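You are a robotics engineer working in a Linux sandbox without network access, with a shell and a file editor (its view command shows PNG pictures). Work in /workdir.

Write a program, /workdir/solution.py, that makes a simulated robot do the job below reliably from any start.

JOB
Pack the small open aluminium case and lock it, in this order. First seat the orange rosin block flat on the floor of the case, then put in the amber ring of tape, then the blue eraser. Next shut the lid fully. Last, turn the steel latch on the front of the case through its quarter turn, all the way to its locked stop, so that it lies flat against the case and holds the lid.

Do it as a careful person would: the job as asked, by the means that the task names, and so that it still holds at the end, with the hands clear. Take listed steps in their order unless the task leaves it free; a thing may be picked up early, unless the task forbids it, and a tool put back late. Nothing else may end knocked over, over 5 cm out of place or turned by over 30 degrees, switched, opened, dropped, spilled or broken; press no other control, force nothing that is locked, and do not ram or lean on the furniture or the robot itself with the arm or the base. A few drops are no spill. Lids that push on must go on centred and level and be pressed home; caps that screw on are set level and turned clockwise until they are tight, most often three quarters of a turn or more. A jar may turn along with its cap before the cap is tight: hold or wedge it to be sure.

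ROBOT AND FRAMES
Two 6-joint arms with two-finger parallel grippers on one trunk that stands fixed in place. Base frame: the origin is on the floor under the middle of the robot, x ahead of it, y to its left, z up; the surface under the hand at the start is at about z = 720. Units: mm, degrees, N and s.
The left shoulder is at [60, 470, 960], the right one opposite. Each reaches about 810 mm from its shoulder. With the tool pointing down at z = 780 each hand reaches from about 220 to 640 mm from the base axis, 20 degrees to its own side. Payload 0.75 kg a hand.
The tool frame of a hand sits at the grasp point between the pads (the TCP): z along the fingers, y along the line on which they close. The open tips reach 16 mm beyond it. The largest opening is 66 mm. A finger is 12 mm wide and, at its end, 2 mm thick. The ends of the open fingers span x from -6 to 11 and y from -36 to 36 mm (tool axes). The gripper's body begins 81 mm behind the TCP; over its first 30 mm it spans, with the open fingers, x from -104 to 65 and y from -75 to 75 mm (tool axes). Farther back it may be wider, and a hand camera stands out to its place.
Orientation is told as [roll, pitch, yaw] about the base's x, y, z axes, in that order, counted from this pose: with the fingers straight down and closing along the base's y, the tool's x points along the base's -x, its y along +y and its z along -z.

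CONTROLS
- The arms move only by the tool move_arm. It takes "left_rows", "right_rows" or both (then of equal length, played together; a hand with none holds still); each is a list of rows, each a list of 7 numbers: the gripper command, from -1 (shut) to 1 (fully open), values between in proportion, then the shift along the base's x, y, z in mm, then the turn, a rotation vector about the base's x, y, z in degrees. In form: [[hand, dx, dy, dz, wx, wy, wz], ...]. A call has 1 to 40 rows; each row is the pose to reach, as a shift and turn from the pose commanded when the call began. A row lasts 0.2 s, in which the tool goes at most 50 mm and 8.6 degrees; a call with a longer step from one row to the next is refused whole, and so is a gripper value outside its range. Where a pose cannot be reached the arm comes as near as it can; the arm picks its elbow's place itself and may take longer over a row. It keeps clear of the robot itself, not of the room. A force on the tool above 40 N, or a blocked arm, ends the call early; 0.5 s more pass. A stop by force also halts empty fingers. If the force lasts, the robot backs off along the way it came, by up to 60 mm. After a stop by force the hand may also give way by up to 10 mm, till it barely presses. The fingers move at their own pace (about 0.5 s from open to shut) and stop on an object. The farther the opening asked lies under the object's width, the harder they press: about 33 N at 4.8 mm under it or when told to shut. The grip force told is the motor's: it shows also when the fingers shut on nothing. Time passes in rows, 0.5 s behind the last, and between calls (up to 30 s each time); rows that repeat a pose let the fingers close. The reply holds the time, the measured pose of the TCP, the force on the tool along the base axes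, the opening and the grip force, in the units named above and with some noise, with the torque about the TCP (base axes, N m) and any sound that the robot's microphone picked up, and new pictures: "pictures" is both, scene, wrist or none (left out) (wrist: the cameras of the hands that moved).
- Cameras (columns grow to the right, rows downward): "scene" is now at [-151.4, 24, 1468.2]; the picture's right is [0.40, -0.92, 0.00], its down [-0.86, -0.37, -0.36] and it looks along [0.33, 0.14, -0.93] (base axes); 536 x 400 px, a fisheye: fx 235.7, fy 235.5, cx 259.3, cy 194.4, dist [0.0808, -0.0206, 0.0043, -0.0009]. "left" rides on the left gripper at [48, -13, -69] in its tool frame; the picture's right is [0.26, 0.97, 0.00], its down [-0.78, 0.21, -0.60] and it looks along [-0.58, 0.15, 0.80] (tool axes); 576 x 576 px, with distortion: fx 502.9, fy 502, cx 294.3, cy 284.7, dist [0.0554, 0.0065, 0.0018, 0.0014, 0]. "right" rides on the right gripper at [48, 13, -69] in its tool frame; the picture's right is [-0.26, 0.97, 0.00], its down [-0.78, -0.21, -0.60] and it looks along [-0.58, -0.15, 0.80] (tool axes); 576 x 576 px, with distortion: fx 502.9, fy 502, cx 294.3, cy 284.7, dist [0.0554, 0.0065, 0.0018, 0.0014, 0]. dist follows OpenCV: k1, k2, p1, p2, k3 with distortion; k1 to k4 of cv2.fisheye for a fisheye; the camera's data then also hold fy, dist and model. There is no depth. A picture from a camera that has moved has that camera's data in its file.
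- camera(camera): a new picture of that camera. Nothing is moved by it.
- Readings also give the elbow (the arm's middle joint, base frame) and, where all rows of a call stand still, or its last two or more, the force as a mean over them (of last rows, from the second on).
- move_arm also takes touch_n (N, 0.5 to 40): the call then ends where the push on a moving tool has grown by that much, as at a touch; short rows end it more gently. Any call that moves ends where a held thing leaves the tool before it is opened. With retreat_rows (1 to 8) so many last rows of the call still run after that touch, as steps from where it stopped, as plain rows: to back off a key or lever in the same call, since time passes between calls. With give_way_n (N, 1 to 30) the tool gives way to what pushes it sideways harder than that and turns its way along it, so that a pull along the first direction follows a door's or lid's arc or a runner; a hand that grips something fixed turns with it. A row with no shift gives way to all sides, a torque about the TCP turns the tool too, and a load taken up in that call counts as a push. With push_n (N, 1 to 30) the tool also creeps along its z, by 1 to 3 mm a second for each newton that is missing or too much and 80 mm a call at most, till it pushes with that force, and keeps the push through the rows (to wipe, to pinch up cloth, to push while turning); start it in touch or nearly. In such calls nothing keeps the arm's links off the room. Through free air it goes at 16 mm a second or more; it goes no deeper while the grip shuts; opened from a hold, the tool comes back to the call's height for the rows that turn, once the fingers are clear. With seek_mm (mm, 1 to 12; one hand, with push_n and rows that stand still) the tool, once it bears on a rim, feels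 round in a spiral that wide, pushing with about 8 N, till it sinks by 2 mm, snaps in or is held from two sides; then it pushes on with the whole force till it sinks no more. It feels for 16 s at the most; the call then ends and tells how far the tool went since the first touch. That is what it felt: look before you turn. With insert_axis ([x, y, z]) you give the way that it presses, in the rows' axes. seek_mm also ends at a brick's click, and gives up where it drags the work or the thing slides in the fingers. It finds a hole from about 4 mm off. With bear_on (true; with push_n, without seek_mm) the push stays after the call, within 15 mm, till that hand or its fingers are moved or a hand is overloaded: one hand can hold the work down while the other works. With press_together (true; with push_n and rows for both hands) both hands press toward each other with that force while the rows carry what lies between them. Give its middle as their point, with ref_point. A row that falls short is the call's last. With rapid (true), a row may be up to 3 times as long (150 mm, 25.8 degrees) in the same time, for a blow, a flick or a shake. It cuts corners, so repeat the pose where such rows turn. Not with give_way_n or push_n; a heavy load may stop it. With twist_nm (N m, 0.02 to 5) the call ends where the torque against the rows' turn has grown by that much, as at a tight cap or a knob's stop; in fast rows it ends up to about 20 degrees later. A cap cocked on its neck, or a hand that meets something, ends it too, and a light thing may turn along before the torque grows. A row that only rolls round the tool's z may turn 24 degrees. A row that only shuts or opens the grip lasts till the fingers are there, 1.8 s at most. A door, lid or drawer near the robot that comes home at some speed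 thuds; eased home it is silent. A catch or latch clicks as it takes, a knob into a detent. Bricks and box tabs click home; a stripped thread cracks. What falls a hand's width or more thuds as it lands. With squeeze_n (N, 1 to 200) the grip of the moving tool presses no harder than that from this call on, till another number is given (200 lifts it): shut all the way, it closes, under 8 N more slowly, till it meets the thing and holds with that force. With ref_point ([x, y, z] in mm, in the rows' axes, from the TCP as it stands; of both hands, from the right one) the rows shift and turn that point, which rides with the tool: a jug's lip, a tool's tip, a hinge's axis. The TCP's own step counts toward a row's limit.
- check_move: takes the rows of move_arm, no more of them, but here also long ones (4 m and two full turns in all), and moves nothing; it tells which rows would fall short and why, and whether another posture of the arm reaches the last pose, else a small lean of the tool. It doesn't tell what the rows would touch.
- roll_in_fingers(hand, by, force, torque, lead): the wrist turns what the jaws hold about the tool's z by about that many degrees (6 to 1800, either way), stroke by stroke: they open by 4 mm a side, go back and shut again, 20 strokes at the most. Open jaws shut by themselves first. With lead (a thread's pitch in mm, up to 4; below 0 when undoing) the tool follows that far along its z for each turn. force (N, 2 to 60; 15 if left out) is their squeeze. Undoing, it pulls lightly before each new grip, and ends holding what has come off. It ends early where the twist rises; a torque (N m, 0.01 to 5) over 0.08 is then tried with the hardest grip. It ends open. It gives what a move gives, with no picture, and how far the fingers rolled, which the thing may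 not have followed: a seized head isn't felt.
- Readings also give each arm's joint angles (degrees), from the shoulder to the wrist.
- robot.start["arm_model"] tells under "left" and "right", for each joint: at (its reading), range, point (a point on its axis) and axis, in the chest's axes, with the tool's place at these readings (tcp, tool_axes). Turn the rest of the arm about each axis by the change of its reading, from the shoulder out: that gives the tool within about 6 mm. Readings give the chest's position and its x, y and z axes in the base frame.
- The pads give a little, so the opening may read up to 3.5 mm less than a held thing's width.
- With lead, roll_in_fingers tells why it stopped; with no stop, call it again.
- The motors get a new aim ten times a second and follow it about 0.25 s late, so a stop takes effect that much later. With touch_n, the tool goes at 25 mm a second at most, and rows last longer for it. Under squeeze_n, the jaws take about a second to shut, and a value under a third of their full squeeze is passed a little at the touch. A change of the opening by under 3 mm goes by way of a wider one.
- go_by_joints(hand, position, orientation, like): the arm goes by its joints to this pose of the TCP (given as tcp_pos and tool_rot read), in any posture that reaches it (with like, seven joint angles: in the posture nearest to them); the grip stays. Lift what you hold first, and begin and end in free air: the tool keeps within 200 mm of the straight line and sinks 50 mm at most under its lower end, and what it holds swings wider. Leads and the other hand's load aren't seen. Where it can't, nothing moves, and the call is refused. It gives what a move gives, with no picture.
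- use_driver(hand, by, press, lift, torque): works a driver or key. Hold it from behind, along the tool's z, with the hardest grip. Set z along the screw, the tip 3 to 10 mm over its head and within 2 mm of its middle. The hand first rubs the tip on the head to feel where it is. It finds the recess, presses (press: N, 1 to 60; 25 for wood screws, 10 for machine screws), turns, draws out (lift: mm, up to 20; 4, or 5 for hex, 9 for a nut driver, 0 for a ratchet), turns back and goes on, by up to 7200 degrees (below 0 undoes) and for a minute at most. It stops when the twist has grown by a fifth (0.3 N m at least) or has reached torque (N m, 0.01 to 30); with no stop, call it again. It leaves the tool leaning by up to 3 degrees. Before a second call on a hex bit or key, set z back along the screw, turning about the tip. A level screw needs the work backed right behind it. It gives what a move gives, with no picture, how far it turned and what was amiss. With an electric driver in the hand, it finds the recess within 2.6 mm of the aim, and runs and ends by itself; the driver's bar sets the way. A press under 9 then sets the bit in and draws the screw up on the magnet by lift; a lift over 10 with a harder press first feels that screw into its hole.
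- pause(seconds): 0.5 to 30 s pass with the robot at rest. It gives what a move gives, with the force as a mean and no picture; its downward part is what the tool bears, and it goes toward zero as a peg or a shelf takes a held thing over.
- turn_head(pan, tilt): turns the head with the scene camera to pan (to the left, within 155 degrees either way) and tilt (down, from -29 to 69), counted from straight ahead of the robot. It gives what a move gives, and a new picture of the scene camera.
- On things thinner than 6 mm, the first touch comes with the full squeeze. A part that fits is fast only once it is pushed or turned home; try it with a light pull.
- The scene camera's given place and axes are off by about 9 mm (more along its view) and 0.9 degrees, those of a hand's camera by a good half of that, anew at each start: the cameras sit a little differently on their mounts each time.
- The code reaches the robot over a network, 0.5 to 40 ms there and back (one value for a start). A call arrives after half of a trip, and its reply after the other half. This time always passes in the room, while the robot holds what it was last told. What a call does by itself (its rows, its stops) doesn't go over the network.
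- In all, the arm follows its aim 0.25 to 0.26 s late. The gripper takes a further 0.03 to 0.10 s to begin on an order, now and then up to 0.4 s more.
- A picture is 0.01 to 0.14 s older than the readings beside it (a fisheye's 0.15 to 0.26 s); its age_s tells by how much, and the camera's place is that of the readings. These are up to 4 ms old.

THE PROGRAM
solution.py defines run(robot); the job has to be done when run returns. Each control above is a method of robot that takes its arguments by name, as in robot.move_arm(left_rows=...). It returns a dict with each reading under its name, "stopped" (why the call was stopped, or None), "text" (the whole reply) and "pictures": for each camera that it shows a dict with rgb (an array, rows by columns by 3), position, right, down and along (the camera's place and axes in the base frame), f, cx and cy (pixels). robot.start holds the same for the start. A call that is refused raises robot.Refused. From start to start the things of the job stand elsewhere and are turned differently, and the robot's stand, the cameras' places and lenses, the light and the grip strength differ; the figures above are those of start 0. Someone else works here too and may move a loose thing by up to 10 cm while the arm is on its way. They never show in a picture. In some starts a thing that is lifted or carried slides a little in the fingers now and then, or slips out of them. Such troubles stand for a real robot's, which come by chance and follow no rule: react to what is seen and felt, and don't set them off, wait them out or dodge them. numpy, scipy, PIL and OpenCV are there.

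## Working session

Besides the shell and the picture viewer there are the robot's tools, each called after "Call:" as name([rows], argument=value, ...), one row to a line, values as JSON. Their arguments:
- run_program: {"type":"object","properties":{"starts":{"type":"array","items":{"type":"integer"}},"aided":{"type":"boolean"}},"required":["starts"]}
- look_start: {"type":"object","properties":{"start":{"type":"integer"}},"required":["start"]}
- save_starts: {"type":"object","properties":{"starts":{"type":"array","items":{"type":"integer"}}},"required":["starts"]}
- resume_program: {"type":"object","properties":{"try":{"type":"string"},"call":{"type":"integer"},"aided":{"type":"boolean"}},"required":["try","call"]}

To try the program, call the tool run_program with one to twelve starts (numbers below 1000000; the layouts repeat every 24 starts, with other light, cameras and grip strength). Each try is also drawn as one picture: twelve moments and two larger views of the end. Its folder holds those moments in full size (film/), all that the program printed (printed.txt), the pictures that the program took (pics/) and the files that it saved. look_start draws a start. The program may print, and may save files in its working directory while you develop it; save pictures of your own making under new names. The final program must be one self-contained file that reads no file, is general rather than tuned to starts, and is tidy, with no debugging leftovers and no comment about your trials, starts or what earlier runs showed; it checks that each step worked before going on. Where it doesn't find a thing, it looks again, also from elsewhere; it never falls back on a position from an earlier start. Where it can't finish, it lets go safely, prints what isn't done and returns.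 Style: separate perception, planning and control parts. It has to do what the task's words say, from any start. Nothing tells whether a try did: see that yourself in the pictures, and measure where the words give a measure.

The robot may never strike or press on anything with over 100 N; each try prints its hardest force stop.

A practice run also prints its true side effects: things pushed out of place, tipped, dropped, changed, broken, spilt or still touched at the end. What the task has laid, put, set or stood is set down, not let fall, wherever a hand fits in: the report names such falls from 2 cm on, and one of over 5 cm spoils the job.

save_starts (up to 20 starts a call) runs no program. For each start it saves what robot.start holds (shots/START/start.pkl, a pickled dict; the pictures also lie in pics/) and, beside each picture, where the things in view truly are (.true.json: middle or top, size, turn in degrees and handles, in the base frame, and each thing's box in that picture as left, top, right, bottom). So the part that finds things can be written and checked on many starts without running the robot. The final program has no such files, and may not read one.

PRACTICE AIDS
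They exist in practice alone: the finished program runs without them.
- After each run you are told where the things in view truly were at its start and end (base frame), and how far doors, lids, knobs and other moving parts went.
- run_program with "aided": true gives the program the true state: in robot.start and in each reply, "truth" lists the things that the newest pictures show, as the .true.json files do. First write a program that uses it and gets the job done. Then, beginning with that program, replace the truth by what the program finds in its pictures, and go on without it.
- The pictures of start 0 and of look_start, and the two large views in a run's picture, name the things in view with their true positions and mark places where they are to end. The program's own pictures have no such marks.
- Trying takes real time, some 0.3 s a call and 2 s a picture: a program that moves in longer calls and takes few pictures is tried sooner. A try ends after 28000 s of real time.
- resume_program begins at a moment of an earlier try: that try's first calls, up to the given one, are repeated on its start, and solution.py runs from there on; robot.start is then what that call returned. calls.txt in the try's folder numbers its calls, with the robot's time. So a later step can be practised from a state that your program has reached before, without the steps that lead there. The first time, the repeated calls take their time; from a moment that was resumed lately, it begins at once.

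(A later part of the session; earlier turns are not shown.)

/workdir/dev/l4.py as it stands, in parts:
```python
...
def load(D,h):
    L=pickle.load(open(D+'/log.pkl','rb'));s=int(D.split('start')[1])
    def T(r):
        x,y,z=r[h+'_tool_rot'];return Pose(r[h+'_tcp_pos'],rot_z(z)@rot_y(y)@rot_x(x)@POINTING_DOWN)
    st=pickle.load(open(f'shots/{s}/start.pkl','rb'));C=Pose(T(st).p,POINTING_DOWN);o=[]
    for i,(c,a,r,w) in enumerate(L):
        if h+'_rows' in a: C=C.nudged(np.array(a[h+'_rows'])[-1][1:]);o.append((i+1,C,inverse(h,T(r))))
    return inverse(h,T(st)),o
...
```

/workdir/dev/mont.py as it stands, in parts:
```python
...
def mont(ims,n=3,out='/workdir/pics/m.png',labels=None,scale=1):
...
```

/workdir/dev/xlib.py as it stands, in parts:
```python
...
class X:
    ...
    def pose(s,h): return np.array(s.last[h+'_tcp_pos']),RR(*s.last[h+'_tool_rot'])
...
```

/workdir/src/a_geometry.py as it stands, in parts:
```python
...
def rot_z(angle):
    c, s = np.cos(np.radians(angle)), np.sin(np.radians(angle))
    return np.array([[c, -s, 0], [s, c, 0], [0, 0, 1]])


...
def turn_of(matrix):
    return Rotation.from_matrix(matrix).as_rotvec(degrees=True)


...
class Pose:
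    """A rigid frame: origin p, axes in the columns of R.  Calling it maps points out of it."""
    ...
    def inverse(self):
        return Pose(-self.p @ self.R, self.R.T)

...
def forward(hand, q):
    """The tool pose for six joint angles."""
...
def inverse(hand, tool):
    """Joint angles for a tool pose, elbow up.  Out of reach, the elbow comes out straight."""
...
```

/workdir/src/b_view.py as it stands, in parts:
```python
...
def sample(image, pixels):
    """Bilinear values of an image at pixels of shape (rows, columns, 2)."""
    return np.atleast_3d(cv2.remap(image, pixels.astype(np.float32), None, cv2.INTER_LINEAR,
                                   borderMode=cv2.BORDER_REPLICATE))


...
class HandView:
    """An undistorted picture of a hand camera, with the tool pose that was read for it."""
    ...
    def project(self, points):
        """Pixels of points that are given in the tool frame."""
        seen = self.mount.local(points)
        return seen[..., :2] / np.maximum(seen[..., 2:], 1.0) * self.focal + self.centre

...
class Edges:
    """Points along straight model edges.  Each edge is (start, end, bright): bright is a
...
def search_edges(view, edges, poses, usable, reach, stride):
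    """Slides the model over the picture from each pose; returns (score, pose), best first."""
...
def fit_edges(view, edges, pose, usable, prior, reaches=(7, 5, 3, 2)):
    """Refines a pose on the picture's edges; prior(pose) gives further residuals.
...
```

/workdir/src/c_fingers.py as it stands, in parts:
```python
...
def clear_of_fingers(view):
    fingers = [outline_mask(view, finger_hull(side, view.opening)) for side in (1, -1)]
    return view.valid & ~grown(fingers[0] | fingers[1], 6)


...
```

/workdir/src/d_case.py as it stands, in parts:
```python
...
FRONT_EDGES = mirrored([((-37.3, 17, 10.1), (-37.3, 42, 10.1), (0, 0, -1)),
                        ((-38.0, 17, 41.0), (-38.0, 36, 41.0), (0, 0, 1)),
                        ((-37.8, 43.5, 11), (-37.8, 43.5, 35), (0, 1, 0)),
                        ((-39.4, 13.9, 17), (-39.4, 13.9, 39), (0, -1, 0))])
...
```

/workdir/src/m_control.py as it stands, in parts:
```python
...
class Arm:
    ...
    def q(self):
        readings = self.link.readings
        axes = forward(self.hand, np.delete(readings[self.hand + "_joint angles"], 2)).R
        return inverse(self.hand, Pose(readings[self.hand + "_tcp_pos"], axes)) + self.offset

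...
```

```bash
cd /workdir && cat src/m_control.py src/p_job.py dev/dbg1.py
```

```text
# ======================================================================================
# Control
# ======================================================================================

ROW_TIME, MAX_ROWS = 0.2, 40
FAST, CAREFUL, SLOW = 150.0, 60.0, 25.0  # mm/s


class Setback(Exception):
    """A step did not go as planned."""


def gravity_sag(hand, q):
    """How far ahead of each soft joint its command has to lie to bear the arm's weight."""
    s = -SIDE[hand]
    forearm = rot_y(q[1] + q[2])
    wrist = forearm @ rot_z(s * q[3])
    moment = np.cross(UP, (wrist @ rot_y(q[4]))[:, 2])
    upper, fore = np.sin(np.radians(q[1] + UPPER_ARM_CRANK)), forearm[0, 2]
    return np.array([0, -1.06 * upper - 0.76 * fore, -0.34 * fore - 0.06 * moment[1],
                     -0.09 * s * moment @ forearm[:, 2], 0.15 * moment @ wrist[:, 1], 0])


def joint_lag(hand, q, heading):
    """Sag plus friction, for joints that last moved in the directions of heading."""
    sag = gravity_sag(hand, q)
    return sag + heading * (np.array([0.13, 0.29, 0.25, 0.13, 0.21, 0.15]) + 0.63 * np.abs(sag))


def subdivided(hand, path, max_shift, max_turn):
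    """A joint path with so many steps put in that the tool's steps stay within the limits."""
    fine = [path[0]]
    for a, b in zip(path, path[1:]):
        poses = [forward(hand, a + (b - a) * t) for t in np.linspace(0, 1, 7)]
        need = max(max(norm(v.p - u.p) / max_shift, norm(turn_of(v.R @ u.R.T)) / max_turn)
                   for u, v in zip(poses, poses[1:]))
        count = max(1, int(np.ceil(6 * need)))
        fine += [a + (b - a) * (i + 1) / count for i in range(count)]
    return fine


def in_turns(hand, path, stretched):
    """Near full stretch, the friction of a shoulder and an elbow that turn against each other
    reads as a force that can stop the robot.  Returns a path on which they take turns there,
    the one that lifts the hand first."""
    def bent(q, shoulder_angle, elbow_angle):
        wrist = forward(hand, [q[0], shoulder_angle, elbow_angle, *q[3:]])(-WRIST_TO_TCP * UP)
        axes = forward(hand, q).R
        return inverse(hand, Pose(wrist + axes[:, 2] * WRIST_TO_TCP, axes))

    result = [path[0]]
    for q in path[1:]:
        last = result[-1]
        step = q - last
        if min(q[2], last[2]) > stretched or step[1] * step[2] >= 0:
            result.append(q)
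        elif abs(step[2]) < 0.7:
            result.append(bent(q, q[1] + step[2] / 2, last[2]))
        else:
            stairs = np.linspace(last, q, 2 + int(min(abs(step[2]), 2 * abs(step[1])) / 5))
            for a, b in zip(stairs, stairs[1:]):
                result += [bent((a + b) / 2, *np.minimum(a, b)[1:3]), b]
    return result


class Link:
    """Calls the robot and keeps its newest readings."""

    def __init__(self, robot):
        self.robot = robot
        self.readings = dict(robot.start)
        self.clicks = 0

    def call(self, control, **arguments):
        try:
            reply = getattr(self.robot, control)(**arguments)
        except self.robot.Refused as refusal:
            raise Setback(f"{control} refused: {refusal}") from refusal
        self.readings.update(reply)
        self.clicks += sum("click" in line for line in reply["text"].splitlines()
                           if "heard" in line)
        return reply


class Arm:
    """Moves one arm along joint paths, making up for sag, friction and joint offsets."""

    def __init__(self, link, hand):
        self.link, self.hand = link, hand
        self.offset = np.zeros(6)  # true minus read joint angles
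        self.mount_shift = np.zeros(3)
        self.heading = np.zeros(6)  # the direction in which each joint moved last
        self.bias, self.band, self.learnt_heading = np.zeros((3, 6))  # lag beyond the model
        self.stretched = 58.0  # elbow angle below which shoulder and elbow take turns
        self.grip = 1.0
        self.command, self.command_known = self._command_for(self.q), True

    @property
    def opening(self):
        return self.link.readings[self.hand + "_width"]

    @property
    def q(self):
        readings = self.link.readings
        axes = forward(self.hand, np.delete(readings[self.hand + "_joint angles"], 2)).R
        return inverse(self.hand, Pose(readings[self.hand + "_tcp_pos"], axes)) + self.offset

    @property
    def tool(self):
        return forward(self.hand, self.q)

    def _command_for(self, q):
        return (q - self.offset + joint_lag(self.hand, q, self.heading)
                + self.bias + self.heading * self.band)

    def _learn(self):
        """Takes the lag at which the arm has come to rest in free air into the model."""
        if self.command_known:
            miss = np.clip(self.command - self._command_for(self.q), -0.6, 0.6)
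            to_band = 0.4 * (self.heading * self.learnt_heading < 0)
            self.band = np.clip(self.band + to_band * miss * self.heading, -0.25, 0.4)
            self.bias = self.bias + (1 - to_band) * miss
        else:
            self.command, self.command_known = self._command_for(self.q), True
        self.learnt_heading = self.heading

    def _play(self, commands, **options):
        commands = subdivided(self.hand, [self.command] + commands, 45.0, 7.8)[1:]
        for first in range(0, len(commands), MAX_ROWS):
            batch = commands[first:first + MAX_ROWS]
            start = forward(self.hand, self.command)
            poses = [forward(self.hand, q) for q in batch]
            rows = [[float(v) for v in (self.grip, *(p.p - start.p), *turn_of(p.R @ start.R.T))]
                    for p in poses]
            reply = self.link.call("move_arm", **{self.hand + "_rows": rows}, **options)
            self.command = batch[-1]
            if reply["stopped"] or "out of reach" in reply["text"]:
                self.heading = np.zeros(6)
                self.command, self.command_known = self._command_for(self.q), False
                self.stretched += 15 * ("force" in (reply["stopped"] or ""))
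                raise Setback(f"{self.hand} arm stopped: {reply['stopped'] or 'out of reach'}")

    def follow(self, path, speed=FAST, touching=False):
        """Moves through joint waypoints.  With touching, the path may end against something."""
        path = subdivided(self.hand, [self.q] + list(path), speed * ROW_TIME,
                          min(7.0, 0.6 * speed * ROW_TIME))
        path, commands = in_turns(self.hand, path, self.stretched), []
        for a, b in zip(path, path[1:]):
            before, turning = self.heading, np.abs(b - a) > 0.02
            self.heading = np.where(turning, np.sign(b - a), before)
            if min(a[2], b[2]) <= self.stretched and self.heading[1] * self.heading[2] < 0:
                idle = 2 if turning[1] else 1
                self.heading[idle] = -0.6 * np.sign(self.heading[idle])
            if np.abs(self.heading - before)[1:3].max() > 0.5:
                commands.append(self._command_for(a))
            commands.append(self._command_for(b))
        easing = self._command_for(0.3 * path[-2] + 0.7 * path[-1])
        self._play(commands[:-1] + [easing] + commands[-1:] * 3)
        if not touching:
            self._learn()

    def move(self, *poses, speed=CAREFUL, touching=False):
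        """Moves the tool through poses on straight lines."""
        self.follow([inverse(self.hand, pose) for pose in straight_poses([self.tool, *poses])],
                    speed, touching)

    def miss(self, pose):
        """Where the finger ends are, counted from where a pose has them."""
        return self.tool(TIP) - pose(TIP)

    def settle(self, pose, tolerance=1.2):
        """Takes out what is left of the sideways miss at a pose in free air."""
        for _ in range(3):
            if norm(self.miss(pose) * [1, 1, 0.4]) > tolerance:
                self.move(pose, speed=SLOW)

    def set_opening(self, opening):
        """Moves the fingers; the arm stays where it is and no longer presses."""
        self.grip = float(np.clip(2 * opening / FULL_OPENING - 1, -1, 1))
        for _ in range(3):
            before = self.opening
            self._play([self._command_for(self.q)] * 3)
            if abs(self.opening - opening) < 1.5 or abs(self.opening - before) < 0.5:
                break

    def look(self):
        """A picture of the hand's camera, and the true tool pose for it."""
        picture = self.link.call("camera", camera=self.hand)["pictures"][self.hand]
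        view = HandView(self.hand, picture, self.opening, self.mount_shift)
        return view, forward(self.hand, inverse(self.hand, view.tool) + self.offset)


# ======================================================================================
# Job
# ======================================================================================

# Attitudes of a looking hand: lean, yaw toward the other arm's side, distance.
FRONT_VIEWS = [(18, 0, 215), (24, 10, 230), (30, 20, 250)]
CALIBRATION_VIEWS = [[(10, 0, 260), (18, 5, 260), (26, 15, 260)],
                     [(12, 42, 215), (20, 42, 230)],
                     [(24, -12, 185), (24, 0, 195), (28, 15, 215)]]
STEEP_VIEWS = [(lean, yaw, 235) for lean in (-10, -5, 0, 5, 10, 15) for yaw in (25, 40)]
SURVEY_VIEWS = [(lean, yaw, distance) for distance in (320, 280) for lean in (-20, -10, 0, 10)
                for yaw in (0, 30)]


class Job:
    """The steps of the job, with what is known of the scene."""

    def __init__(self, robot):
        self.link = Link(robot)
        self.arms = [Arm(self.link, hand) for hand in HANDS]
        self.case = None
        self.lid_angle = LID_OPEN
        self.on_table = {}  # thing: pose in the base frame
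        self.packed = {}  # thing: pose in the case's frame

    # ---- moving about ----

    def obstacles(self, arm=None, without=None, latch_angle=LATCH_OPEN):
        boxes = [Box(pose, -thing.half, thing.half) for thing, pose in self.on_table.items()
                 if thing is not without]
        if self.case is not None:
            boxes += case_boxes(self.case, self.lid_angle, latch_angle)
        if arm is not None:
            boxes += [whole_hand(other.tool) for other in self.arms if other is not arm]
        return boxes

    def park(self, arm):
        rest = Pose([300, 340 * SIDE[arm.hand], 890], leaning(-20))
        if norm(arm.tool.p - rest.p) > 25:
            arm.follow(plan_route(arm, rest, Space(self.obstacles(arm), arm.opening)))

    def travel(self, arm, goal, load=None):
        """Takes a hand to a pose in free air, with the other hand out of the way."""
        for other in self.arms:
            if other is not arm:
                self.park(other)
        arm.follow(plan_route(arm, goal, Space(self.obstacles(arm), arm.opening, load)),
                   FAST if load is None else 0.7 * FAST)

    def look_at(self, arm, target, attitudes):
        goal = plan_view(arm, target, attitudes, Space(self.obstacles(), FULL_OPENING))
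        if goal is None:
            raise Setback("no place to look from")
        if arm.opening < FULL_OPENING - 2:
            arm.set_opening(FULL_OPENING)
        self.travel(arm, goal)
        return arm.look()

    def nearest_arm(self, point):
        return min(self.arms, key=lambda arm: norm(shoulder(arm.hand) - point))

    # ---- getting to know the hands and the scene ----

    def measure_mounts(self):
        for arm in self.arms:
            self.park(arm)
        for arm in self.arms:
            fits = [measure_mount(arm.look()[0])]
            for step in (-60, -60, -60):
                if max(share for _, share in fits) < 0.78:
                    self.travel(arm, arm.tool.shifted([0, step * SIDE[arm.hand], -15]))
                    fits.append(measure_mount(arm.look()[0]))
            arm.mount_shift = max(fits, key=lambda fit: fit[1])[0]

    def search_case(self):
        """Looks over the table until the open case shows; returns that Sighting."""
        for x, y in ((470, 10), (470, -70), (470, 110), (380, -10), (470, -180), (470, 220)):
            target = np.array([x, y, TABLE_Z + CASE_RIM])
            arm = self.nearest_arm(target)
            view, tool = self.look_at(arm, target, [(12, 0, 370), (5, 15, 350)])
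            case, share = spot_case(view, tool, target)
            if share > CASE_SEEN:
                return Sighting(arm.hand, inverse(arm.hand, view.tool), case)
        raise Setback("the case is not to be seen")

    def sight_case(self, arm, attitudes, doubt):
        view, tool = self.look_at(arm, self.case([0, 0, CASE_RIM]), attitudes)
        case, share = fit_case(view, OPEN_CASE, tool.inverse() @ self.case, doubt,
                               clear_of_fingers(view))
        return [Sighting(arm.hand, inverse(arm.hand, view.tool), case)] * int(share > CASE_SEEN)

    def calibrate_arms(self):
        """Finds the case, and from several views of it the arms' joint offsets."""
        sightings = [self.search_case()]

        def adopt():
            offsets, self.case, misses = calibrate(sightings)
            for each in self.arms:
                each.offset = offsets[each.hand]
            return misses

        misses = adopt()
        for arm in sorted(self.arms, key=lambda each: each.hand != sightings[0].hand):
            for attitudes in CALIBRATION_VIEWS:
                known = any(sighting.hand == arm.hand for sighting in sightings)
                sightings += self.sight_case(arm, attitudes, (12, 4) if known else (24, 7))
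                misses = adopt()
        good = [sighting.hand for sighting, miss in zip(sightings, misses) if miss < 5]
        if min(good.count(hand) for hand in HANDS) < 2 or misses.max() > 15:
            raise Setback("the views of the case do not agree")

    def note_things(self, view, tool):
        """Notes the things that a picture shows on the table; returns them."""
        body = Box(self.case, (*-CASE_HALF, 0), (*CASE_HALF, CASE_RIM)).surface(200)
        usable = clear_of_fingers(view) & ~outline_mask(view, tool.local(body))
        seen = []
        for thing in THINGS:
            if thing not in self.packed:
                share, pose = find_lying(view, tool, thing, TABLE_Z, usable)
                if share > THING_SEEN:
                    self.on_table[thing] = Pose(pose.p, rot_z(pose.yaw))
                    seen.append(thing)
        return seen

    def survey(self, wanted, near):
        """Looks over the table, from a point outward, until the wanted things have shown."""
        missing = set(wanted)
        rounds = [[(330, y) for y in (-270, -135, 0, 135, 270)],
                  [(x, y) for x in (250, 470) for y in (-330, -200, -70, 70, 200, 330)]]
        for places in rounds:
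            for place in sorted(places, key=lambda p: norm(p - near[:2])):
                target = np.array([*place, TABLE_Z])
                with contextlib.suppress(Setback):
                    missing -= set(self.note_things(*self.look_at(self.nearest_arm(target), target,
                                                                  SURVEY_VIEWS)))
                if not missing:
                    return

    # ---- packing ----

    def seat_for(self, thing):
        """The floor for the first thing, the top of the one before for the others."""
        if not self.packed:
            return Seat(np.array([0.0, 0.0, CASE_FLOOR]), 7.0)
        below, pose = list(self.packed.items())[-1]
        room = CASE_HALF - CASE_WALL - 7 - thing.half[:2]
        return Seat(np.append(np.clip(pose.p[:2], -room, room), pose(below.hull)[:, 2].max()), 2.0)

    def close_in(self, thing):
        """Brings a hand over the thing until a fresh picture agrees with the planned Pick."""
        arms = self.arms
        for _ in range(5):
            pose = self.on_table[thing]
            pick = plan_pick(arms, self.case, thing, pose, self.seat_for(thing),
                             self.obstacles(without=thing))
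            if pick is None:
                raise Setback(f"no way to take the {thing.name}")
            arm = pick.arm
            if arm.opening < FULL_OPENING - 2:
                arm.set_opening(FULL_OPENING)
            self.travel(arm, pick.above)
            if thing not in self.note_things(*arm.look()):
                self.lost_near = self.on_table.pop(thing).p
                raise Setback(f"the {thing.name} is no longer where it was")
            seen = self.on_table[thing]
            turn = 0.0 if thing.bore else wrap(seen.yaw - pose.yaw, 180)
            if norm(seen.p - pose.p) < 3 and abs(turn) < 3:
                return pick.moved(Pose(seen.p, rot_z(turn)) @ Pose(-pose.p))
        raise Setback(f"the {thing.name} does not stay put")

    def take(self, thing, pick):
        arm = pick.arm
        arm.set_opening(pick.opening)
        near = between(pick.grasp, pick.above, 0.3)
        arm.move(near)
        arm.settle(near)
        arm.move(pick.grasp, speed=SLOW, touching=True)
        if arm.miss(pick.grasp)[2] > 1.0:
            arm.move(pick.grasp.shifted(-UP * min(4.0, arm.miss(pick.grasp)[2])), speed=SLOW,
                     touching=True)
        if norm(arm.miss(pick.grasp)) < 4.5:
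            arm.set_opening(0)
        if not -5 < arm.opening - thing.size[1] < 2.5:
            arm.set_opening(pick.opening)
            arm.move(pick.above)
            raise Setback(f"the fingers missed the {thing.name}")
        self.lost_near = self.on_table.pop(thing).p
        arm.move(*pick.way_up)

    def in_hand(self, arm, thing, expected):
        if arm.opening < thing.size[1] - 6:
            raise Setback(f"the {thing.name} has left the fingers")
        share, pose = find_held(arm.look()[0], thing, expected)
        return expected

    def set_down(self, arm, thing, in_hand):
        seat = self.seat_for(thing)
        in_hand = self.in_hand(arm, thing, in_hand)
        _, goal = plan_placing(arm, self.case, thing, in_hand, seat)
        above = over_rim(goal, thing, in_hand)
        self.travel(arm, above.shifted(6 * UP), (thing, in_hand))
        arm.move(above, speed=SLOW)
        arm.settle(above)
        in_hand = self.in_hand(arm, thing, in_hand)
        arm.move(between(above, goal, 0.45))
        arm.move(goal.shifted(7 * UP))
        for depth in (5, 9, 13):
            lowest = goal.shifted(-depth * UP)
            arm.move(lowest, speed=SLOW, touching=True)
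            if arm.miss(lowest)[2] > 3:
                break
        placed = self.case.inverse() @ arm.tool @ in_hand
        arm.set_opening(release_opening(thing))
        arm.move(raised(arm.tool, TABLE_Z + CASE_RIM + 15))
        return placed

    def inspect_case(self, arm):
        view, tool = self.look_at(arm, self.case([0, 0, 40]), STEEP_VIEWS)
        case, share = fit_case(view, OPEN_CASE, tool.inverse() @ self.case, (12, 3),
                               clear_of_fingers(view))
        if share > CASE_SEEN:
            self.case = on_table(tool @ case)

    def pack(self, thing):
        for _ in range(3):
            try:
                if thing not in self.on_table:
                    self.survey([thing], self.lost_near)
                pick = self.close_in(thing)
                self.take(thing, pick)
                break
            except Setback as setback:
                print(setback)
        placed = self.set_down(pick.arm, thing, pick.in_hand)
        seat = self.seat_for(thing)
        self.packed[thing] = Pose([*placed.p[:2], seat.point[2] + thing.half[2]], rot_z(placed.yaw))
        self.inspect_case(pick.arm)

    # ---- shutting and locking ----

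    def shut_lid(self):
        arm = self.arms[0]
        beside, swing, away = plan_lid(arm.hand, self.case, self.lid_angle)
        self.travel(arm, beside)
        arm.look()
        arm.set_opening(FORK_OPENING)
        arm.move(between(beside, swing[0], 0.5))
        arm.move(swing[0], speed=SLOW)
        arm.move(*swing[1:-2], speed=SLOW)
        arm.move(*swing[-2:], speed=SLOW, touching=True)
        arm.move(away, speed=SLOW)
        self.lid_angle = 0.0
        self.look_at(arm, self.case([-38, 0, CASE_RIM]), FRONT_VIEWS)

    def lock_latch(self):
        arm = self.arms[0]
        _, tools = plan_latch(arm, self.case, self.obstacles(latch_angle=None))
        arm.set_opening(0)
        self.travel(arm, tools[0])
        arm.move(between(tools[0], tools[1], 0.7))
        arm.move(*tools[1:3], speed=SLOW)
        arm.move(*tools[3:], speed=SLOW, touching=True)
        clicks = self.link.clicks
        for x in (-47, -44, -41):
            arm.move(tool_at(self.case([x, 0, 48]), tools[-1].R), speed=SLOW, touching=True)
        arm.move(tool_at(self.case([-90, 0, 60]), tools[-1].R))
        self.look_at(arm, self.case([-38, 0, CASE_RIM]), FRONT_VIEWS)
        self.look_at(arm, self.case([-38, 0, CASE_RIM]), [(20, 60, 190)])


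def run(robot):
    job = Job(robot)
    job.measure_mounts()
    job.calibrate_arms()
    job.survey(THINGS, np.array([330, -1]))
    for thing in THINGS:
        job.pack(thing)
    job.shut_lid()
    job.lock_latch()
    for arm in job.arms:
        job.park(arm)

import pickle,inspect,time,traceback
np.set_printoptions(precision=1,suppress=True,linewidth=200)
LOG=[];TR=open('trace.txt','w');J=[None];TRUTH={}
def say(*a): print(*a,file=TR,flush=True)
def where(): return '/'.join([f.function for f in inspect.stack(0)[::-1] if (hasattr(Job,f.function) or f.function in('settle','set_opening')) and f.function not in('look_at','pack','sight_case')])
_call=Link.call
def _logged(self,control,**a):
    r=_call(self,control,**a);j=J[0]
    st=dict(off={x.hand:x.offset for x in j.arms},mount={x.hand:x.mount_shift for x in j.arms},case=j.case and (j.case.p,j.case.R),where=where(),packed={t.name:(p.p,p.R) for t,p in j.packed.items()})
    LOG.append((control,a,{**self.readings,'pictures':r.get('pictures',{}),'truth':r.get('truth',[])},st))
    x=[l for l in r['text'].split('\n') if not l.startswith(('left','right','chest','head pan','time','stops so','pic'))]
    if control=='camera':
        NM={'parts case lid':'lid','parts case latch':'latch','aluminium parts case':'case','rosin block':'rosin','amber tape roll':'tape','blue eraser':'eraser','parts case handle':'handle'}
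        now={NM[t['name']]:'%.0f'%(t['now']+.01) if 'now' in t else '%d,%d,%d y%d t%d'%(*t['centre'],t.get('yaw',0),t.get('tilt',0)) for t in r.get('truth',[]) if t['name'] in NM}
        say(len(LOG),'PIC',a['camera'][0],*['%s=%s;'%(k,v) for k,v in now.items() if TRUTH.get(k)!=v]);TRUTH.update(now)
    if x or r['stopped']: say(len(LOG),'TEXT',x)
    return r
Link.call=_logged
_follow=Arm.follow
def _f(self,path,*a,**k):
    path=list(path)
    try: _follow(self,path,*a,**k)
    finally:
        g=forward(self.hand,path[-1]);say(len(LOG),'%.0fs'%self.link.readings['time_s'],self.hand[0],where(),'to',g(TIP),'miss',self.miss(g),'w',self.opening)
Arm.follow=_f
def _wrapf(name,fmt):
    f=globals()[name]
    def g(*a,**k):
        t=time.process_time();r=f(*a,**k);x=fmt(r,a);x and say('   ',name,*x);return r
    globals()[name]=g
_wrapf('measure_mount',lambda r,a:(r[0],'%.2f'%r[1]))
_wrapf('fit_case',lambda r,a:['%.2f'%r[1]])
_wrapf('calibrate',lambda r,a:(r[1].p,'%.1f'%r[1].yaw,r[2]))
_wrapf('find_lying',lambda r,a:r[0]>.4 and (a[2].name,'%.2f'%r[0],r[1] and r[1].p,r[1] and round(r[1].yaw)))
_wrapf('find_held',lambda r,a:('%.2f'%r[0],r[1].p-a[2].p,turn_of(r[1].R@a[2].R.T)))
_init=Job.__init__
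def _i(self,robot): J[0]=self;_init(self,robot)
Job.__init__=_i
_run=run
def _si(self,*a): say('SETBACK',*a);Exception.__init__(self,*a)
Setback.__init__=_si
def run(robot):
    try: _run(robot)
    except Exception: say(traceback.format_exc());print('EXC',traceback.format_exc()[-200:])
    finally: pickle.dump(LOG,open('log.pkl','wb'))
```

```bash
cd /workdir && grep -v "TEXT \['taken'\]" runs/012_start17/trace.txt | grep -v park | cut -c1-150 | head -170; ls runs/012_start17 runs/012_start17/pics | head -80
```

```text
3 PIC l rosin=416,-220,728 y-106 t0; tape=289,-25,726 y-25 t0; eraser=483,234,724 y-131 t0; lid=100; latch=80; case=520,0,745 y-90 t0;
    measure_mount [-5.   3.1  2.8] 0.86
4 PIC r
    measure_mount [ 6.3  2.  -0.1] 0.79
5 12s l calibrate_arms/search_case/travel to [272.2 -23.7 963.1] miss [-0.5  3.9 -3.3] w 66.2
6 PIC l handle=0;
    fit_case 0.70
    calibrate [520.6   6.1 720. ] 3.6 [0.2]
7 32s l calibrate_arms/travel to [402.5 -14.7 888.5] miss [ 0.1  1.5 -2.3] w 66.2
8 PIC l
    fit_case 0.81
    calibrate [518.5  -2.  720. ] 1.1 [1.5 1.7]
9 38s l calibrate_arms/travel to [440.3  47.5 852. ] miss [ 2.1 -1.6  6.7] w 66.2
10 PIC l
    fit_case 0.81
    calibrate [517.9  -3.8 720. ] 0.8 [1.8 1.7 1. ]
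11 44s l calibrate_arms/travel to [428.  -17.  820.1] miss [-1.8  2.1 -1.8] w 66.2
12 PIC l
    fit_case 0.88
    calibrate [515.8  -5.  720. ] 0.2 [2.4 1.2 1.  1.7]
15 60s r calibrate_arms/travel to [393.9  22.  870.3] miss [ 0.2 -4.6 -5.1] w 66.1
16 PIC r
    fit_case 0.89
    calibrate [520.8   0.5 720. ] 0.7 [2.6 1.  1.1 1.5 0.6]
17 72s r calibrate_arms/travel to [439.3 -46.2 836.9] miss [ 0.4 -1.2 -1.2] w 66.1
18 PIC r
    fit_case 0.91
    calibrate [521.    1.1 720. ] 0.6 [2.7 0.9 1.2 1.4 1.  1.1]
19 78s r calibrate_arms/travel to [434.6  17.7 806.7] miss [-1.2 -1.   0.2] w 66.1
20 PIC r
    fit_case 0.91
    calibrate [520.3   0.7 720. ] 0.4 [2.9 0.9 1.4 1.1 1.1 1.5 1.1]
22 90s l survey/travel to [237.4 -27.8 927. ] miss [-0.5  0.9 -2. ] w 66.2
23 PIC l
    find_lying ring of tape 0.90 [290.2 -26.1 726. ] 16
    find_lying eraser 0.41 [534.5 185.5 724. ] 91
25 100s r survey/travel to [257.3 -98.3 924.5] miss [ 0.4 -0.5  2.7] w 66.1
26 PIC r
    find_lying rosin block 0.86 [ 416.7 -218.8  726.5] 164
    find_lying ring of tape 0.55 [289.2 -22.5 726.2] 5
28 107s l survey/travel to [274.7 107.2 940. ] miss [-1.8  1.1  1.8] w 66.2
29 PIC l
    find_lying eraser 0.67 [482.5 237.  723.7] 49
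31 116s r close_in/travel to [ 408.  -216.3  782.1] miss [-0.2 -0.3  0.3] w 66.1
32 PIC r
    find_lying rosin block 0.96 [ 414.5 -221.   728.4] 165
33 121s r close_in/travel to [ 405.8 -218.6  783.9] miss [ 1.1  3.  -0.5] w 66.1
34 PIC r
    find_lying rosin block 0.95 [ 414.4 -221.   728.8] 165
36 125s r take to [ 415.9 -221.4  745.1] miss [-0.3 -2.2 -0.6] w 54.0
37 126s r take/settle to [ 415.9 -221.4  745.1] miss [ 0.3 -0.2 -0.5] w 54.0
38 128s r take to [ 420.2 -222.6  728.3] miss [0.6 0.3 0.6] w 54.0
41 132s r take to [ 420.2 -222.6  760.3] miss [-0.9 -0.9 -0.2] w 35.1
42 PIC r rosin=414,-220,760 y-105 t0;
    find_held 0.97 [ 0.3 -0.1  0.1] [-0.1 -1.2 -0.1]
43 141s r set_down/travel to [529.6   9.2 800.2] miss [-1.8 -1.9 -1.4] w 35.1
44 142s r set_down to [529.6   9.2 794.2] miss [ 0.2 -1.1 -3.2] w 35.1
45 144s r set_down/settle to [529.6   9.2 794.2] miss [ 2.7  3.2 10.2] w 35.1
46 146s r set_down/settle to [529.6   9.2 794.2] miss [2.5 0.1 1.5] w 35.1
47 147s r set_down/settle to [529.6   9.2 794.2] miss [-0.8  0.2 -2. ] w 35.1
48 PIC r rosin=522,8,791 y-76 t11;
    find_held 0.75 [ 0.5  0.1 -0.7] [-0.2  0.3  0.2]
49 149s r set_down to [529.6   9.2 768.1] miss [-0.8  0.7  1. ] w 35.1
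50 151s r set_down to [529.6   9.2 743.2] miss [-1.2 -0.9 -1.7] w 35.1
51 153s r set_down to [529.6   9.2 731.2] miss [2.2 1.7 5.5] w 35.1
53 157s r set_down to [531.3   9.4 785. ] miss [0.9 0.8 5.1] w 42.2
55 161s r inspect_case/travel to [438.3 -38.1 860.2] miss [ 3.1 -0.1  2.1] w 66.1
56 PIC r rosin=526,11,731 y-77 t0;
    fit_case 0.88
57 170s r close_in/travel to [280.7 -43.5 780. ] miss [-1.9 -2.7 -3.1] w 66.1
58 PIC r
    find_lying ring of tape 0.87 [288.5 -25.6 725.7] 22
    find_lying eraser 0.59 [485.3 237.8 723.5] 52
60 173s r take to [285.7 -30.8 741.5] miss [-0.3 -2.7 -0.2] w 58.0
61 174s r take/settle to [285.7 -30.8 741.5] miss [ 0.5  1.4 -0.2] w 58.0
62 176s r take/settle to [285.7 -30.8 741.5] miss [-0.7 -2.  -1.4] w 58.0
63 178s r take/settle to [285.7 -30.8 741.5] miss [ 1.6 -0.7  0.1] w 58.0
64 180s r take to [288.5 -25.6 725.2] miss [-0.4 -1.1  0.9] w 58.0
67 184s r take to [288.5 -25.6 757.2] miss [-0.4  0.  -0.3] w 38.7
68 PIC r tape=288,-24,757 y-25 t0;
    find_held 0.87 [-1.1 -0.1  1.6] [-0.   0.6 -0. ]
69 192s r set_down/travel to [526.1   9.  794.7] miss [-4.2  0.2 -2.3] w 38.7
70 193s r set_down to [526.1   9.  788.7] miss [-0.7  1.9  0.1] w 38.7
71 194s r set_down/settle to [526.1   9.  788.7] miss [-2.  -1.2 -1.9] w 38.7
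72 196s r set_down/settle to [526.1   9.  788.7] miss [1.4 0.4 8.6] w 38.7
73 198s r set_down/settle to [526.1   9.  788.7] miss [-1.8 -2.5 -8.4] w 38.7
74 PIC r tape=525,7,780 y-72 t6;
    find_held 0.76 [-0.9  0.2  0.9] [-0.1  1.6  0. ]
75 200s r set_down to [526.1   9.  769.8] miss [-0.5 -1.1 -0.3] w 38.7
76 201s r set_down to [526.1   9.  753.7] miss [-2.2 -2.1 -1.9] w 38.7
77 203s r set_down to [526.1   9.  741.7] miss [1.8 1.7 5.8] w 38.7
79 206s r set_down to [528.   10.3 785. ] miss [2.2 3.  8.7] w 46.7
81 210s r inspect_case/travel to [437.3 -36.5 860.2] miss [-1.4  0.1 -0.9] w 65.7
82 PIC r rosin=527,12,731 y-77 t0; tape=527,11,745 y-72 t0;
    fit_case 0.88
85 225s l close_in/travel to [466.  217.7 775. ] miss [-0.7  0.8 -1.4] w 66.2
86 PIC l
    find_lying eraser 0.99 [481.3 235.4 724.3] 50
88 229s l take to [476.4 229.5 739.2] miss [0.5 0.2 0.6] w 33.8
89 231s l take to [481.3 235.4 723.5] miss [ 0.1 -0.7 -0.4] w 33.8
92 235s l take to [481.3 235.4 755.5] miss [ 0.1 -1.2 -0. ] w 15.1
93 PIC l eraser=483,233,757 y-130 t0;
    find_held 0.98 [-1.2  0.1 -1. ] [ 0.1 -0.9  0.1]
95 245s l set_down/travel to [522.9  10.7 790.2] miss [-2.1 -0.2 -0.9] w 15.1
96 246s l set_down to [522.9  10.7 784.2] miss [-0.8  1.  -3.8] w 15.1
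97 248s l set_down/settle to [522.9  10.7 784.2] miss [ 1.3 -1.9  5.1] w 15.1
98 250s l set_down/settle to [522.9  10.7 784.2] miss [-1.9  2.1 -1.3] w 15.1
99 251s l set_down/settle to [522.9  10.7 784.2] miss [ 0.6 -1.1  3.3] w 15.1
100 PIC l eraser=524,8,790 y180 t1;
    find_held 0.95 [ 0.6 -0.2 -3.9] [0.1 1.5 0.1]
101 253s l set_down to [522.9  10.7 770.7] miss [ 0.7 -0.7  0. ] w 15.1
102 254s l set_down to [522.9  10.7 761.2] miss [-1.4  1.8 -3. ] w 15.1
103 256s l set_down to [522.9  10.7 749.2] miss [ 0.9 -0.9  4.3] w 15.1
105 260s l set_down to [524.5   9.9 785. ] miss [-0.4  1.4  0.5] w 22.0
107 263s l inspect_case/travel to [444.9  41.8 876.1] miss [ 2.9 -1.6  3.8] w 65.6
108 PIC l tape=529,13,745 y-72 t0; eraser=524,12,755 y-179 t0;
    fit_case 0.73
111 284s l shut_lid/travel to [586.1  94.9 830.8] miss [-1.5  2.  -4.4] w 65.6
112 PIC l
114 287s l shut_lid to [586.3  69.9 830.8] miss [-2.2  1.3 -2.2] w 47.4
115 289s l shut_lid to [586.5  44.9 830.8] miss [-0.6  0.2 -0.7] w 47.4
117 300s l shut_lid to [511.6  32.8 811. ] miss [ 2.9 -1.   2.5] w 47.7
118 303s l shut_lid to [502.9  31.3 798.5] miss [-0.9  0.1 -1.9] w 47.7
119 TEXT ['heard: thud']
119 307s l shut_lid to [502.4  86.3 798.5] miss [-1.2 -0.7 -2.4] w 47.2
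121 314s l shut_lid/travel to [383.  -15.3 842. ] miss [-4.   3.4 -3.8] w 65.4
122 PIC l rosin=532,7,731 y-80 t0; tape=534,8,745 y-75 t0; eraser=529,8,755 y178 t0; lid=0; case=524,-4,745 y-93 t0;
124 318s l lock_latch/travel to [420.3  -0.4 790. ] miss [-0.3 -3.4  1.5] w 0.1
125 320s l lock_latch to [423.1  -0.3 748.7] miss [ 0.7  0.8 -0.1] w 0.1
126 323s l lock_latch to [448.3  -0.1 730. ] miss [-0.4 -0.8 -0.2] w 0.1
127 327s l lock_latch to [471.3   0.1 766.7] miss [-0.2  1.3  0.5] w 0.1
128 329s l lock_latch to [473.3   0.1 768. ] miss [ 0.2 -0.1  0.1] w 0.1
129 TEXT ['heard: click']
129 330s l lock_latch to [476.3   0.1 768. ] miss [0.6 0.  0.9] w 0.1
130 331s l lock_latch to [479.3   0.2 768. ] miss [-0.7 -0.9  0.6] w 0.1
131 334s l lock_latch to [430.3  -0.3 780. ] miss [ 0.2 -0.3  3.9] w 0.1
133 338s l lock_latch/travel to [383.  -15.3 842. ] miss [1.1 1.8 0. ] w 65.8
134 PIC l rosin=536,7,731 y-79 t0; tape=538,8,745 y-75 t0; eraser=533,7,755 y178 t0; latch=0; case=528,-5,745 y-93 t0;
135 342s l lock_latch/travel to [430.3  65.1 823.2] miss [ 0.2  1.  -1.1] w 65.8
136 PIC l
runs/012_start17:
calls.txt
film
film.png
log.pkl
pics
printed.txt
solution.py
trace.txt

runs/012_start17/pics:
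000_left.json
000_left.png
000_right.json
000_right.png
000_scene.json
000_scene.png
004_left.json
004_left.png
005_right.json
005_right.png
008_left.json
008_left.png
011_left.json
011_left.png
014_left.json
014_left.png
017_left.json
017_left.png
023_right.json
023_right.png
026_right.json
026_right.png
029_right.json
029_right.png
034_left.json
034_left.png
038_right.json
038_right.png
042_left.json
042_left.png
046_right.json
046_right.png
049_right.json
049_right.png
058_right.json
058_right.png
065_right.json
065_right.png
075_right.json
075_right.png
078_right.json
078_right.png
089_right.json
089_right.png
096_right.json
096_right.png
105_right.json
105_right.png
110_left.json
110_left.png
118_left.json
118_left.png
126_left.json
126_left.png
135_left.json
135_left.png
140_left.json
140_left.png
152_left.json
152_left.png
165_left.json
165_left.png
167_left.json
167_left.png
```

```bash
cd /workdir && cat dev/common.py dev/mont.py dev/zoom.py dev/p1.py; python3 dev/mont.py 3 0.9 runs/012_start17/pics/152_left.png runs/012_start17/pics/165_left.png runs/012_start17/pics/167_left.png
```

```text
import sys,glob,pickle,json; sys.path.insert(0,'/workdir/dev')
from mont import mont; from zoom import zoom
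exec(''.join(open(f).read() for f in sorted(glob.glob('/workdir/src/*.py'))))
np.set_printoptions(precision=2,suppress=True,linewidth=170)
def dots(im,pts,c=(0,255,0),r=1):
    for p in np.reshape(pts,(-1,2)): cv2.circle(im,(int(round(p[0]*8)),int(round(p[1]*8))),int(r*8),c,-1,cv2.LINE_AA,3)
    return im
import sys,numpy as np
from PIL import Image,ImageDraw
def mont(ims,n=3,out='/workdir/pics/m.png',labels=None,scale=1):
    ims=[Image.open(i).convert('RGB') if isinstance(i,str) else Image.fromarray(i).convert('RGB') for i in ims]
    if scale!=1: ims=[i.resize((int(i.width*scale),int(i.height*scale)),Image.LANCZOS) for i in ims]
    w=max(i.width for i in ims);h=max(i.height for i in ims)
    M=Image.new('RGB',(w*min(n,len(ims)),h*((len(ims)+n-1)//n)))
    for k,i in enumerate(ims):
        M.paste(i,(w*(k%n),h*(k//n)))
        if labels: ImageDraw.Draw(M).text((w*(k%n)+3,h*(k//n)+3),str(labels[k]),fill=(0,255,0))
    M.save(out)
if __name__=='__main__':
    fs=sys.argv[3:]
    mont(fs,int(sys.argv[1]),labels=[f.split('/')[-1] for f in fs],scale=float(sys.argv[2]))
import sys,cv2,numpy as np
def zoom(img,x0,y0,x1,y1,k,step=20):
    if isinstance(img,str): img=cv2.imread(img)[...,::-1]
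    c=cv2.resize(np.ascontiguousarray(img[y0:y1,x0:x1]),None,fx=k,fy=k,interpolation=cv2.INTER_CUBIC)
    for x in range((x0//step+1)*step,x1,step):
        u=int((x-x0+.5)*k); cv2.line(c,(u,0),(u,8),(0,255,0),1); cv2.putText(c,str(x),(u-12,20),0,.38,(0,255,0))
    for y in range((y0//step+1)*step,y1,step):
        v=int((y-y0+.5)*k); cv2.line(c,(0,v),(8,v),(0,255,0),1); cv2.putText(c,str(y),(10,v+4),0,.38,(0,255,0))
    return c
from common import *
import time,types
N={'rosin block':ROSIN,'amber tape roll':TAPE,'blue eraser':ERASER}
def layout(s):
    T={}
    for f in glob.glob(f'shots/{s}/pics/*.true.json'): T.update({t['name']:t for t in json.load(open(f))['things']})
    c=T['aluminium parts case']['centre'] if 'aluminium parts case' in T else T['parts case']['top']
    return Pose([c[0],c[1],720]),{th:Pose(T[n]['centre'],rot_z(T[n]['yaw']+90*(th is ROSIN))) for n,th in N.items() if n in T}
if __name__=='__main__':
  arms=[types.SimpleNamespace(hand=h,offset=np.zeros(6),tool=Pose([300,330*SIDE[h],900],POINTING_DOWN)) for h in HANDS]
  for s in map(int,sys.argv[1:]):
    case,P=layout(s);o=''
    for th,z,play in zip(THINGS,(3,19,31),(7,3,3)):
        if th not in P: continue
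        pose=P.pop(th);obs=case_boxes(case,100)+[Box(p,-t.half,t.half) for t,p in P.items()];seat=Seat(np.array([2.,0,z]),play)
        t0=time.time();k=plan_pick(arms,case,th,pose,seat,obs)
        if k is None: o+=' | NONE';continue
        ih=k.grasp.inverse()@Pose(pose.p,rot_z(k.grasp.shifted(0).__matmul__(Pose(R=POINTING_DOWN)).yaw));sc,T=plan_placing(k.arm,case,th,ih,seat);E=case.inverse()@T@ih
        o+=' | %s lean%2.0f op%2.0f up%d pl%4.1f tilt%2.0f yaw%3.0f %s %2.0fs'%(k.arm.hand[0],180-k.grasp.tilt,k.opening,len(k.way_up),Space(case_boxes(case,100),release_opening(th),(th,ih)).along(T),E.tilt,E.yaw,E.p[:2].round(),time.time()-t0)
    l=[plan_latch(a,case,case_boxes(case,0,None)) for a in arms]
    print(s,o,[x and round(x[0],1) for x in l],[reachable(a,plan_lid(a.hand,case,100)[0],*plan_lid(a.hand,case,100)[1]) for a in arms],flush=True)
```

View /workdir/pics/m.png

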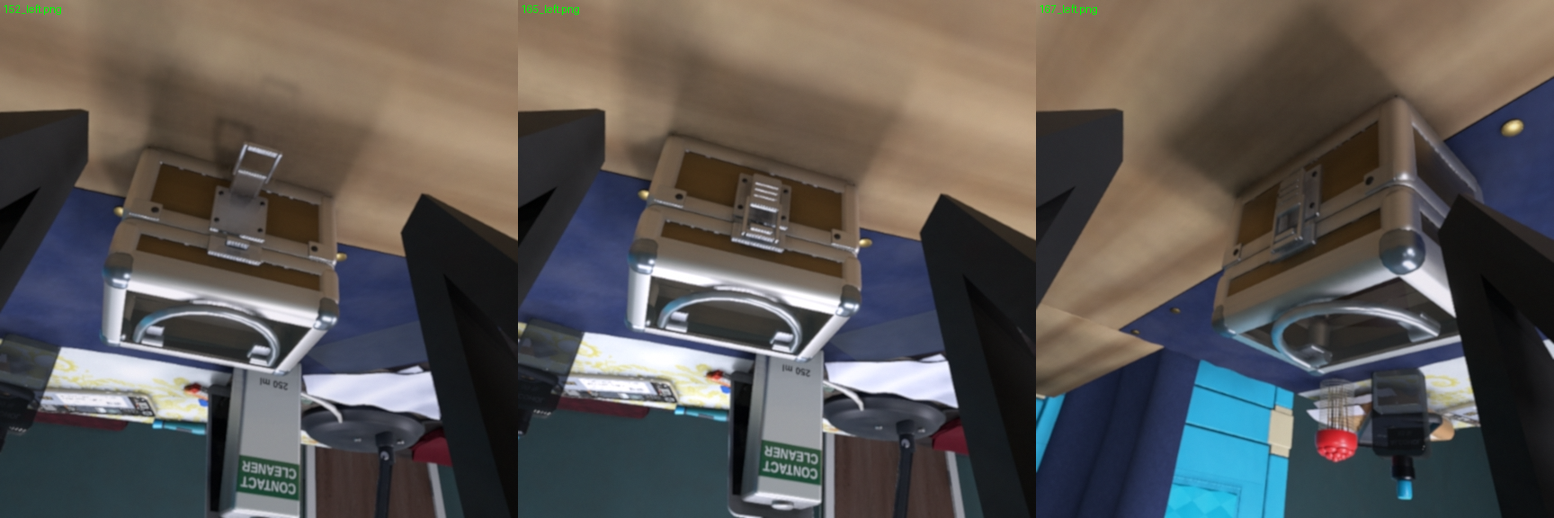

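```bash
cd /workdir && cat >> dev/common.py <<'EOF'
NM={'parts case lid':'lid','parts case latch':'latch','aluminium parts case':'case','rosin block':'rosin','amber tape roll':'tape','blue eraser':'eraser','parts case handle':'handle'}
def views_of(run,key=''):
    """yields (index, where, view, tool, state, truth so far) for the pictures of a run"""
    T={}
    for i,(c,a,r,st) in enumerate(pickle.load(open(run+'/log.pkl','rb'))):
        T.update({NM[t['name']]:t for t in r['truth'] if t['name'] in NM})
        if c=='camera' and a['camera']!='scene' and key in st['where']:
            h=a['camera'];v=HandView(h,r['pictures'][h],r[h+'_width'],st['mount'][h])
            yield i+1,st['where'],v,forward(h,inverse(h,v.tool)+st['off'][h]),st,dict(T)
def true_case(T): c=T['case'];return Pose([*c['centre'][:2],720],rot_z(c['yaw']+90))
def rectify(v,pose,origin,u,w,nu,nw,k=6):
    g=np.array(origin)+np.arange(nu*k)[None,:,None]/k*np.array(u)+np.arange(nw*k)[:,None,None]/k*np.array(w)
    im=np.ascontiguousarray(sample(v.rgb,v.project(pose(g))).astype(np.uint8))
    for a in range(0,nu,10): cv2.line(im,(a*k,0),(a*k,8),(0,255,0));cv2.putText(im,'%d'%(np.dot(origin,np.abs(u))+a*sum(u)),(a*k-10,20),0,.38,(0,255,0))
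    for a in range(0,nw,10): cv2.line(im,(0,a*k),(8,a*k),(0,255,0));cv2.putText(im,'%d'%(np.dot(origin,np.abs(w))+a*sum(w)),(10,a*k+4),0,.38,(0,255,0))
    return im
EOF
cat > dev/s2.py <<'EOF'
from common import *
ims=[]
E=Edges(FRONT_EDGES,2.0)
for run in ('runs/012_start17','runs/012_start0'):
  for i,w,v,tool,st,T in views_of(run):
    if T['lid']['now']>5: continue
    g=tool.inverse()@true_case(T)
    p=search_edges(v,E,[g],clear_of_fingers(v),24,2)[0][1]
    p,on=fit_edges(v,E,p,clear_of_fingers(v),lambda q:turn_of(q.R@g.R.T)/1.0)
    print(run,i,w,on.mean(),(g.inverse()@p).p,turn_of((g.inverse()@p).R))
    ims.append(np.vstack([rectify(v,p,(50,70,82),(0,-1,0),(-1,0,0),140,100,4),rectify(v,p,(-38,70,90),(0,-1,0),(0,0,-1),140,100,4)]))
mont(ims[:2]+ims[3:4],3)
EOF
python3 dev/s2.py
```

```text
runs/012_start17 122 shut_lid 0.9085199788888257 [1.61 0.35 0.13] [-0.19 -0.45  0.22]
runs/012_start17 134 lock_latch 0.8743532741503812 [1.48 0.83 0.26] [-0.25 -0.45  0.31]
runs/012_start17 136 lock_latch 0.8980635993351368 [-0.92  0.88 -0.71] [-0.01  0.05  0.32]
runs/012_start0 131 shut_lid 0.9336924491552631 [ 1.52 -1.74  0.33] [-0.04 -0.24  0.1 ]
runs/012_start0 143 lock_latch 0.9203145143184227 [ 1.43 -1.97 -0.03] [ 0.21 -0.24 -0.3 ]
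runs/012_start0 145 lock_latch 0.9213295020161506 [ 0.92 -2.05  1.31] [ 0.32 -0.09 -0.19]
```

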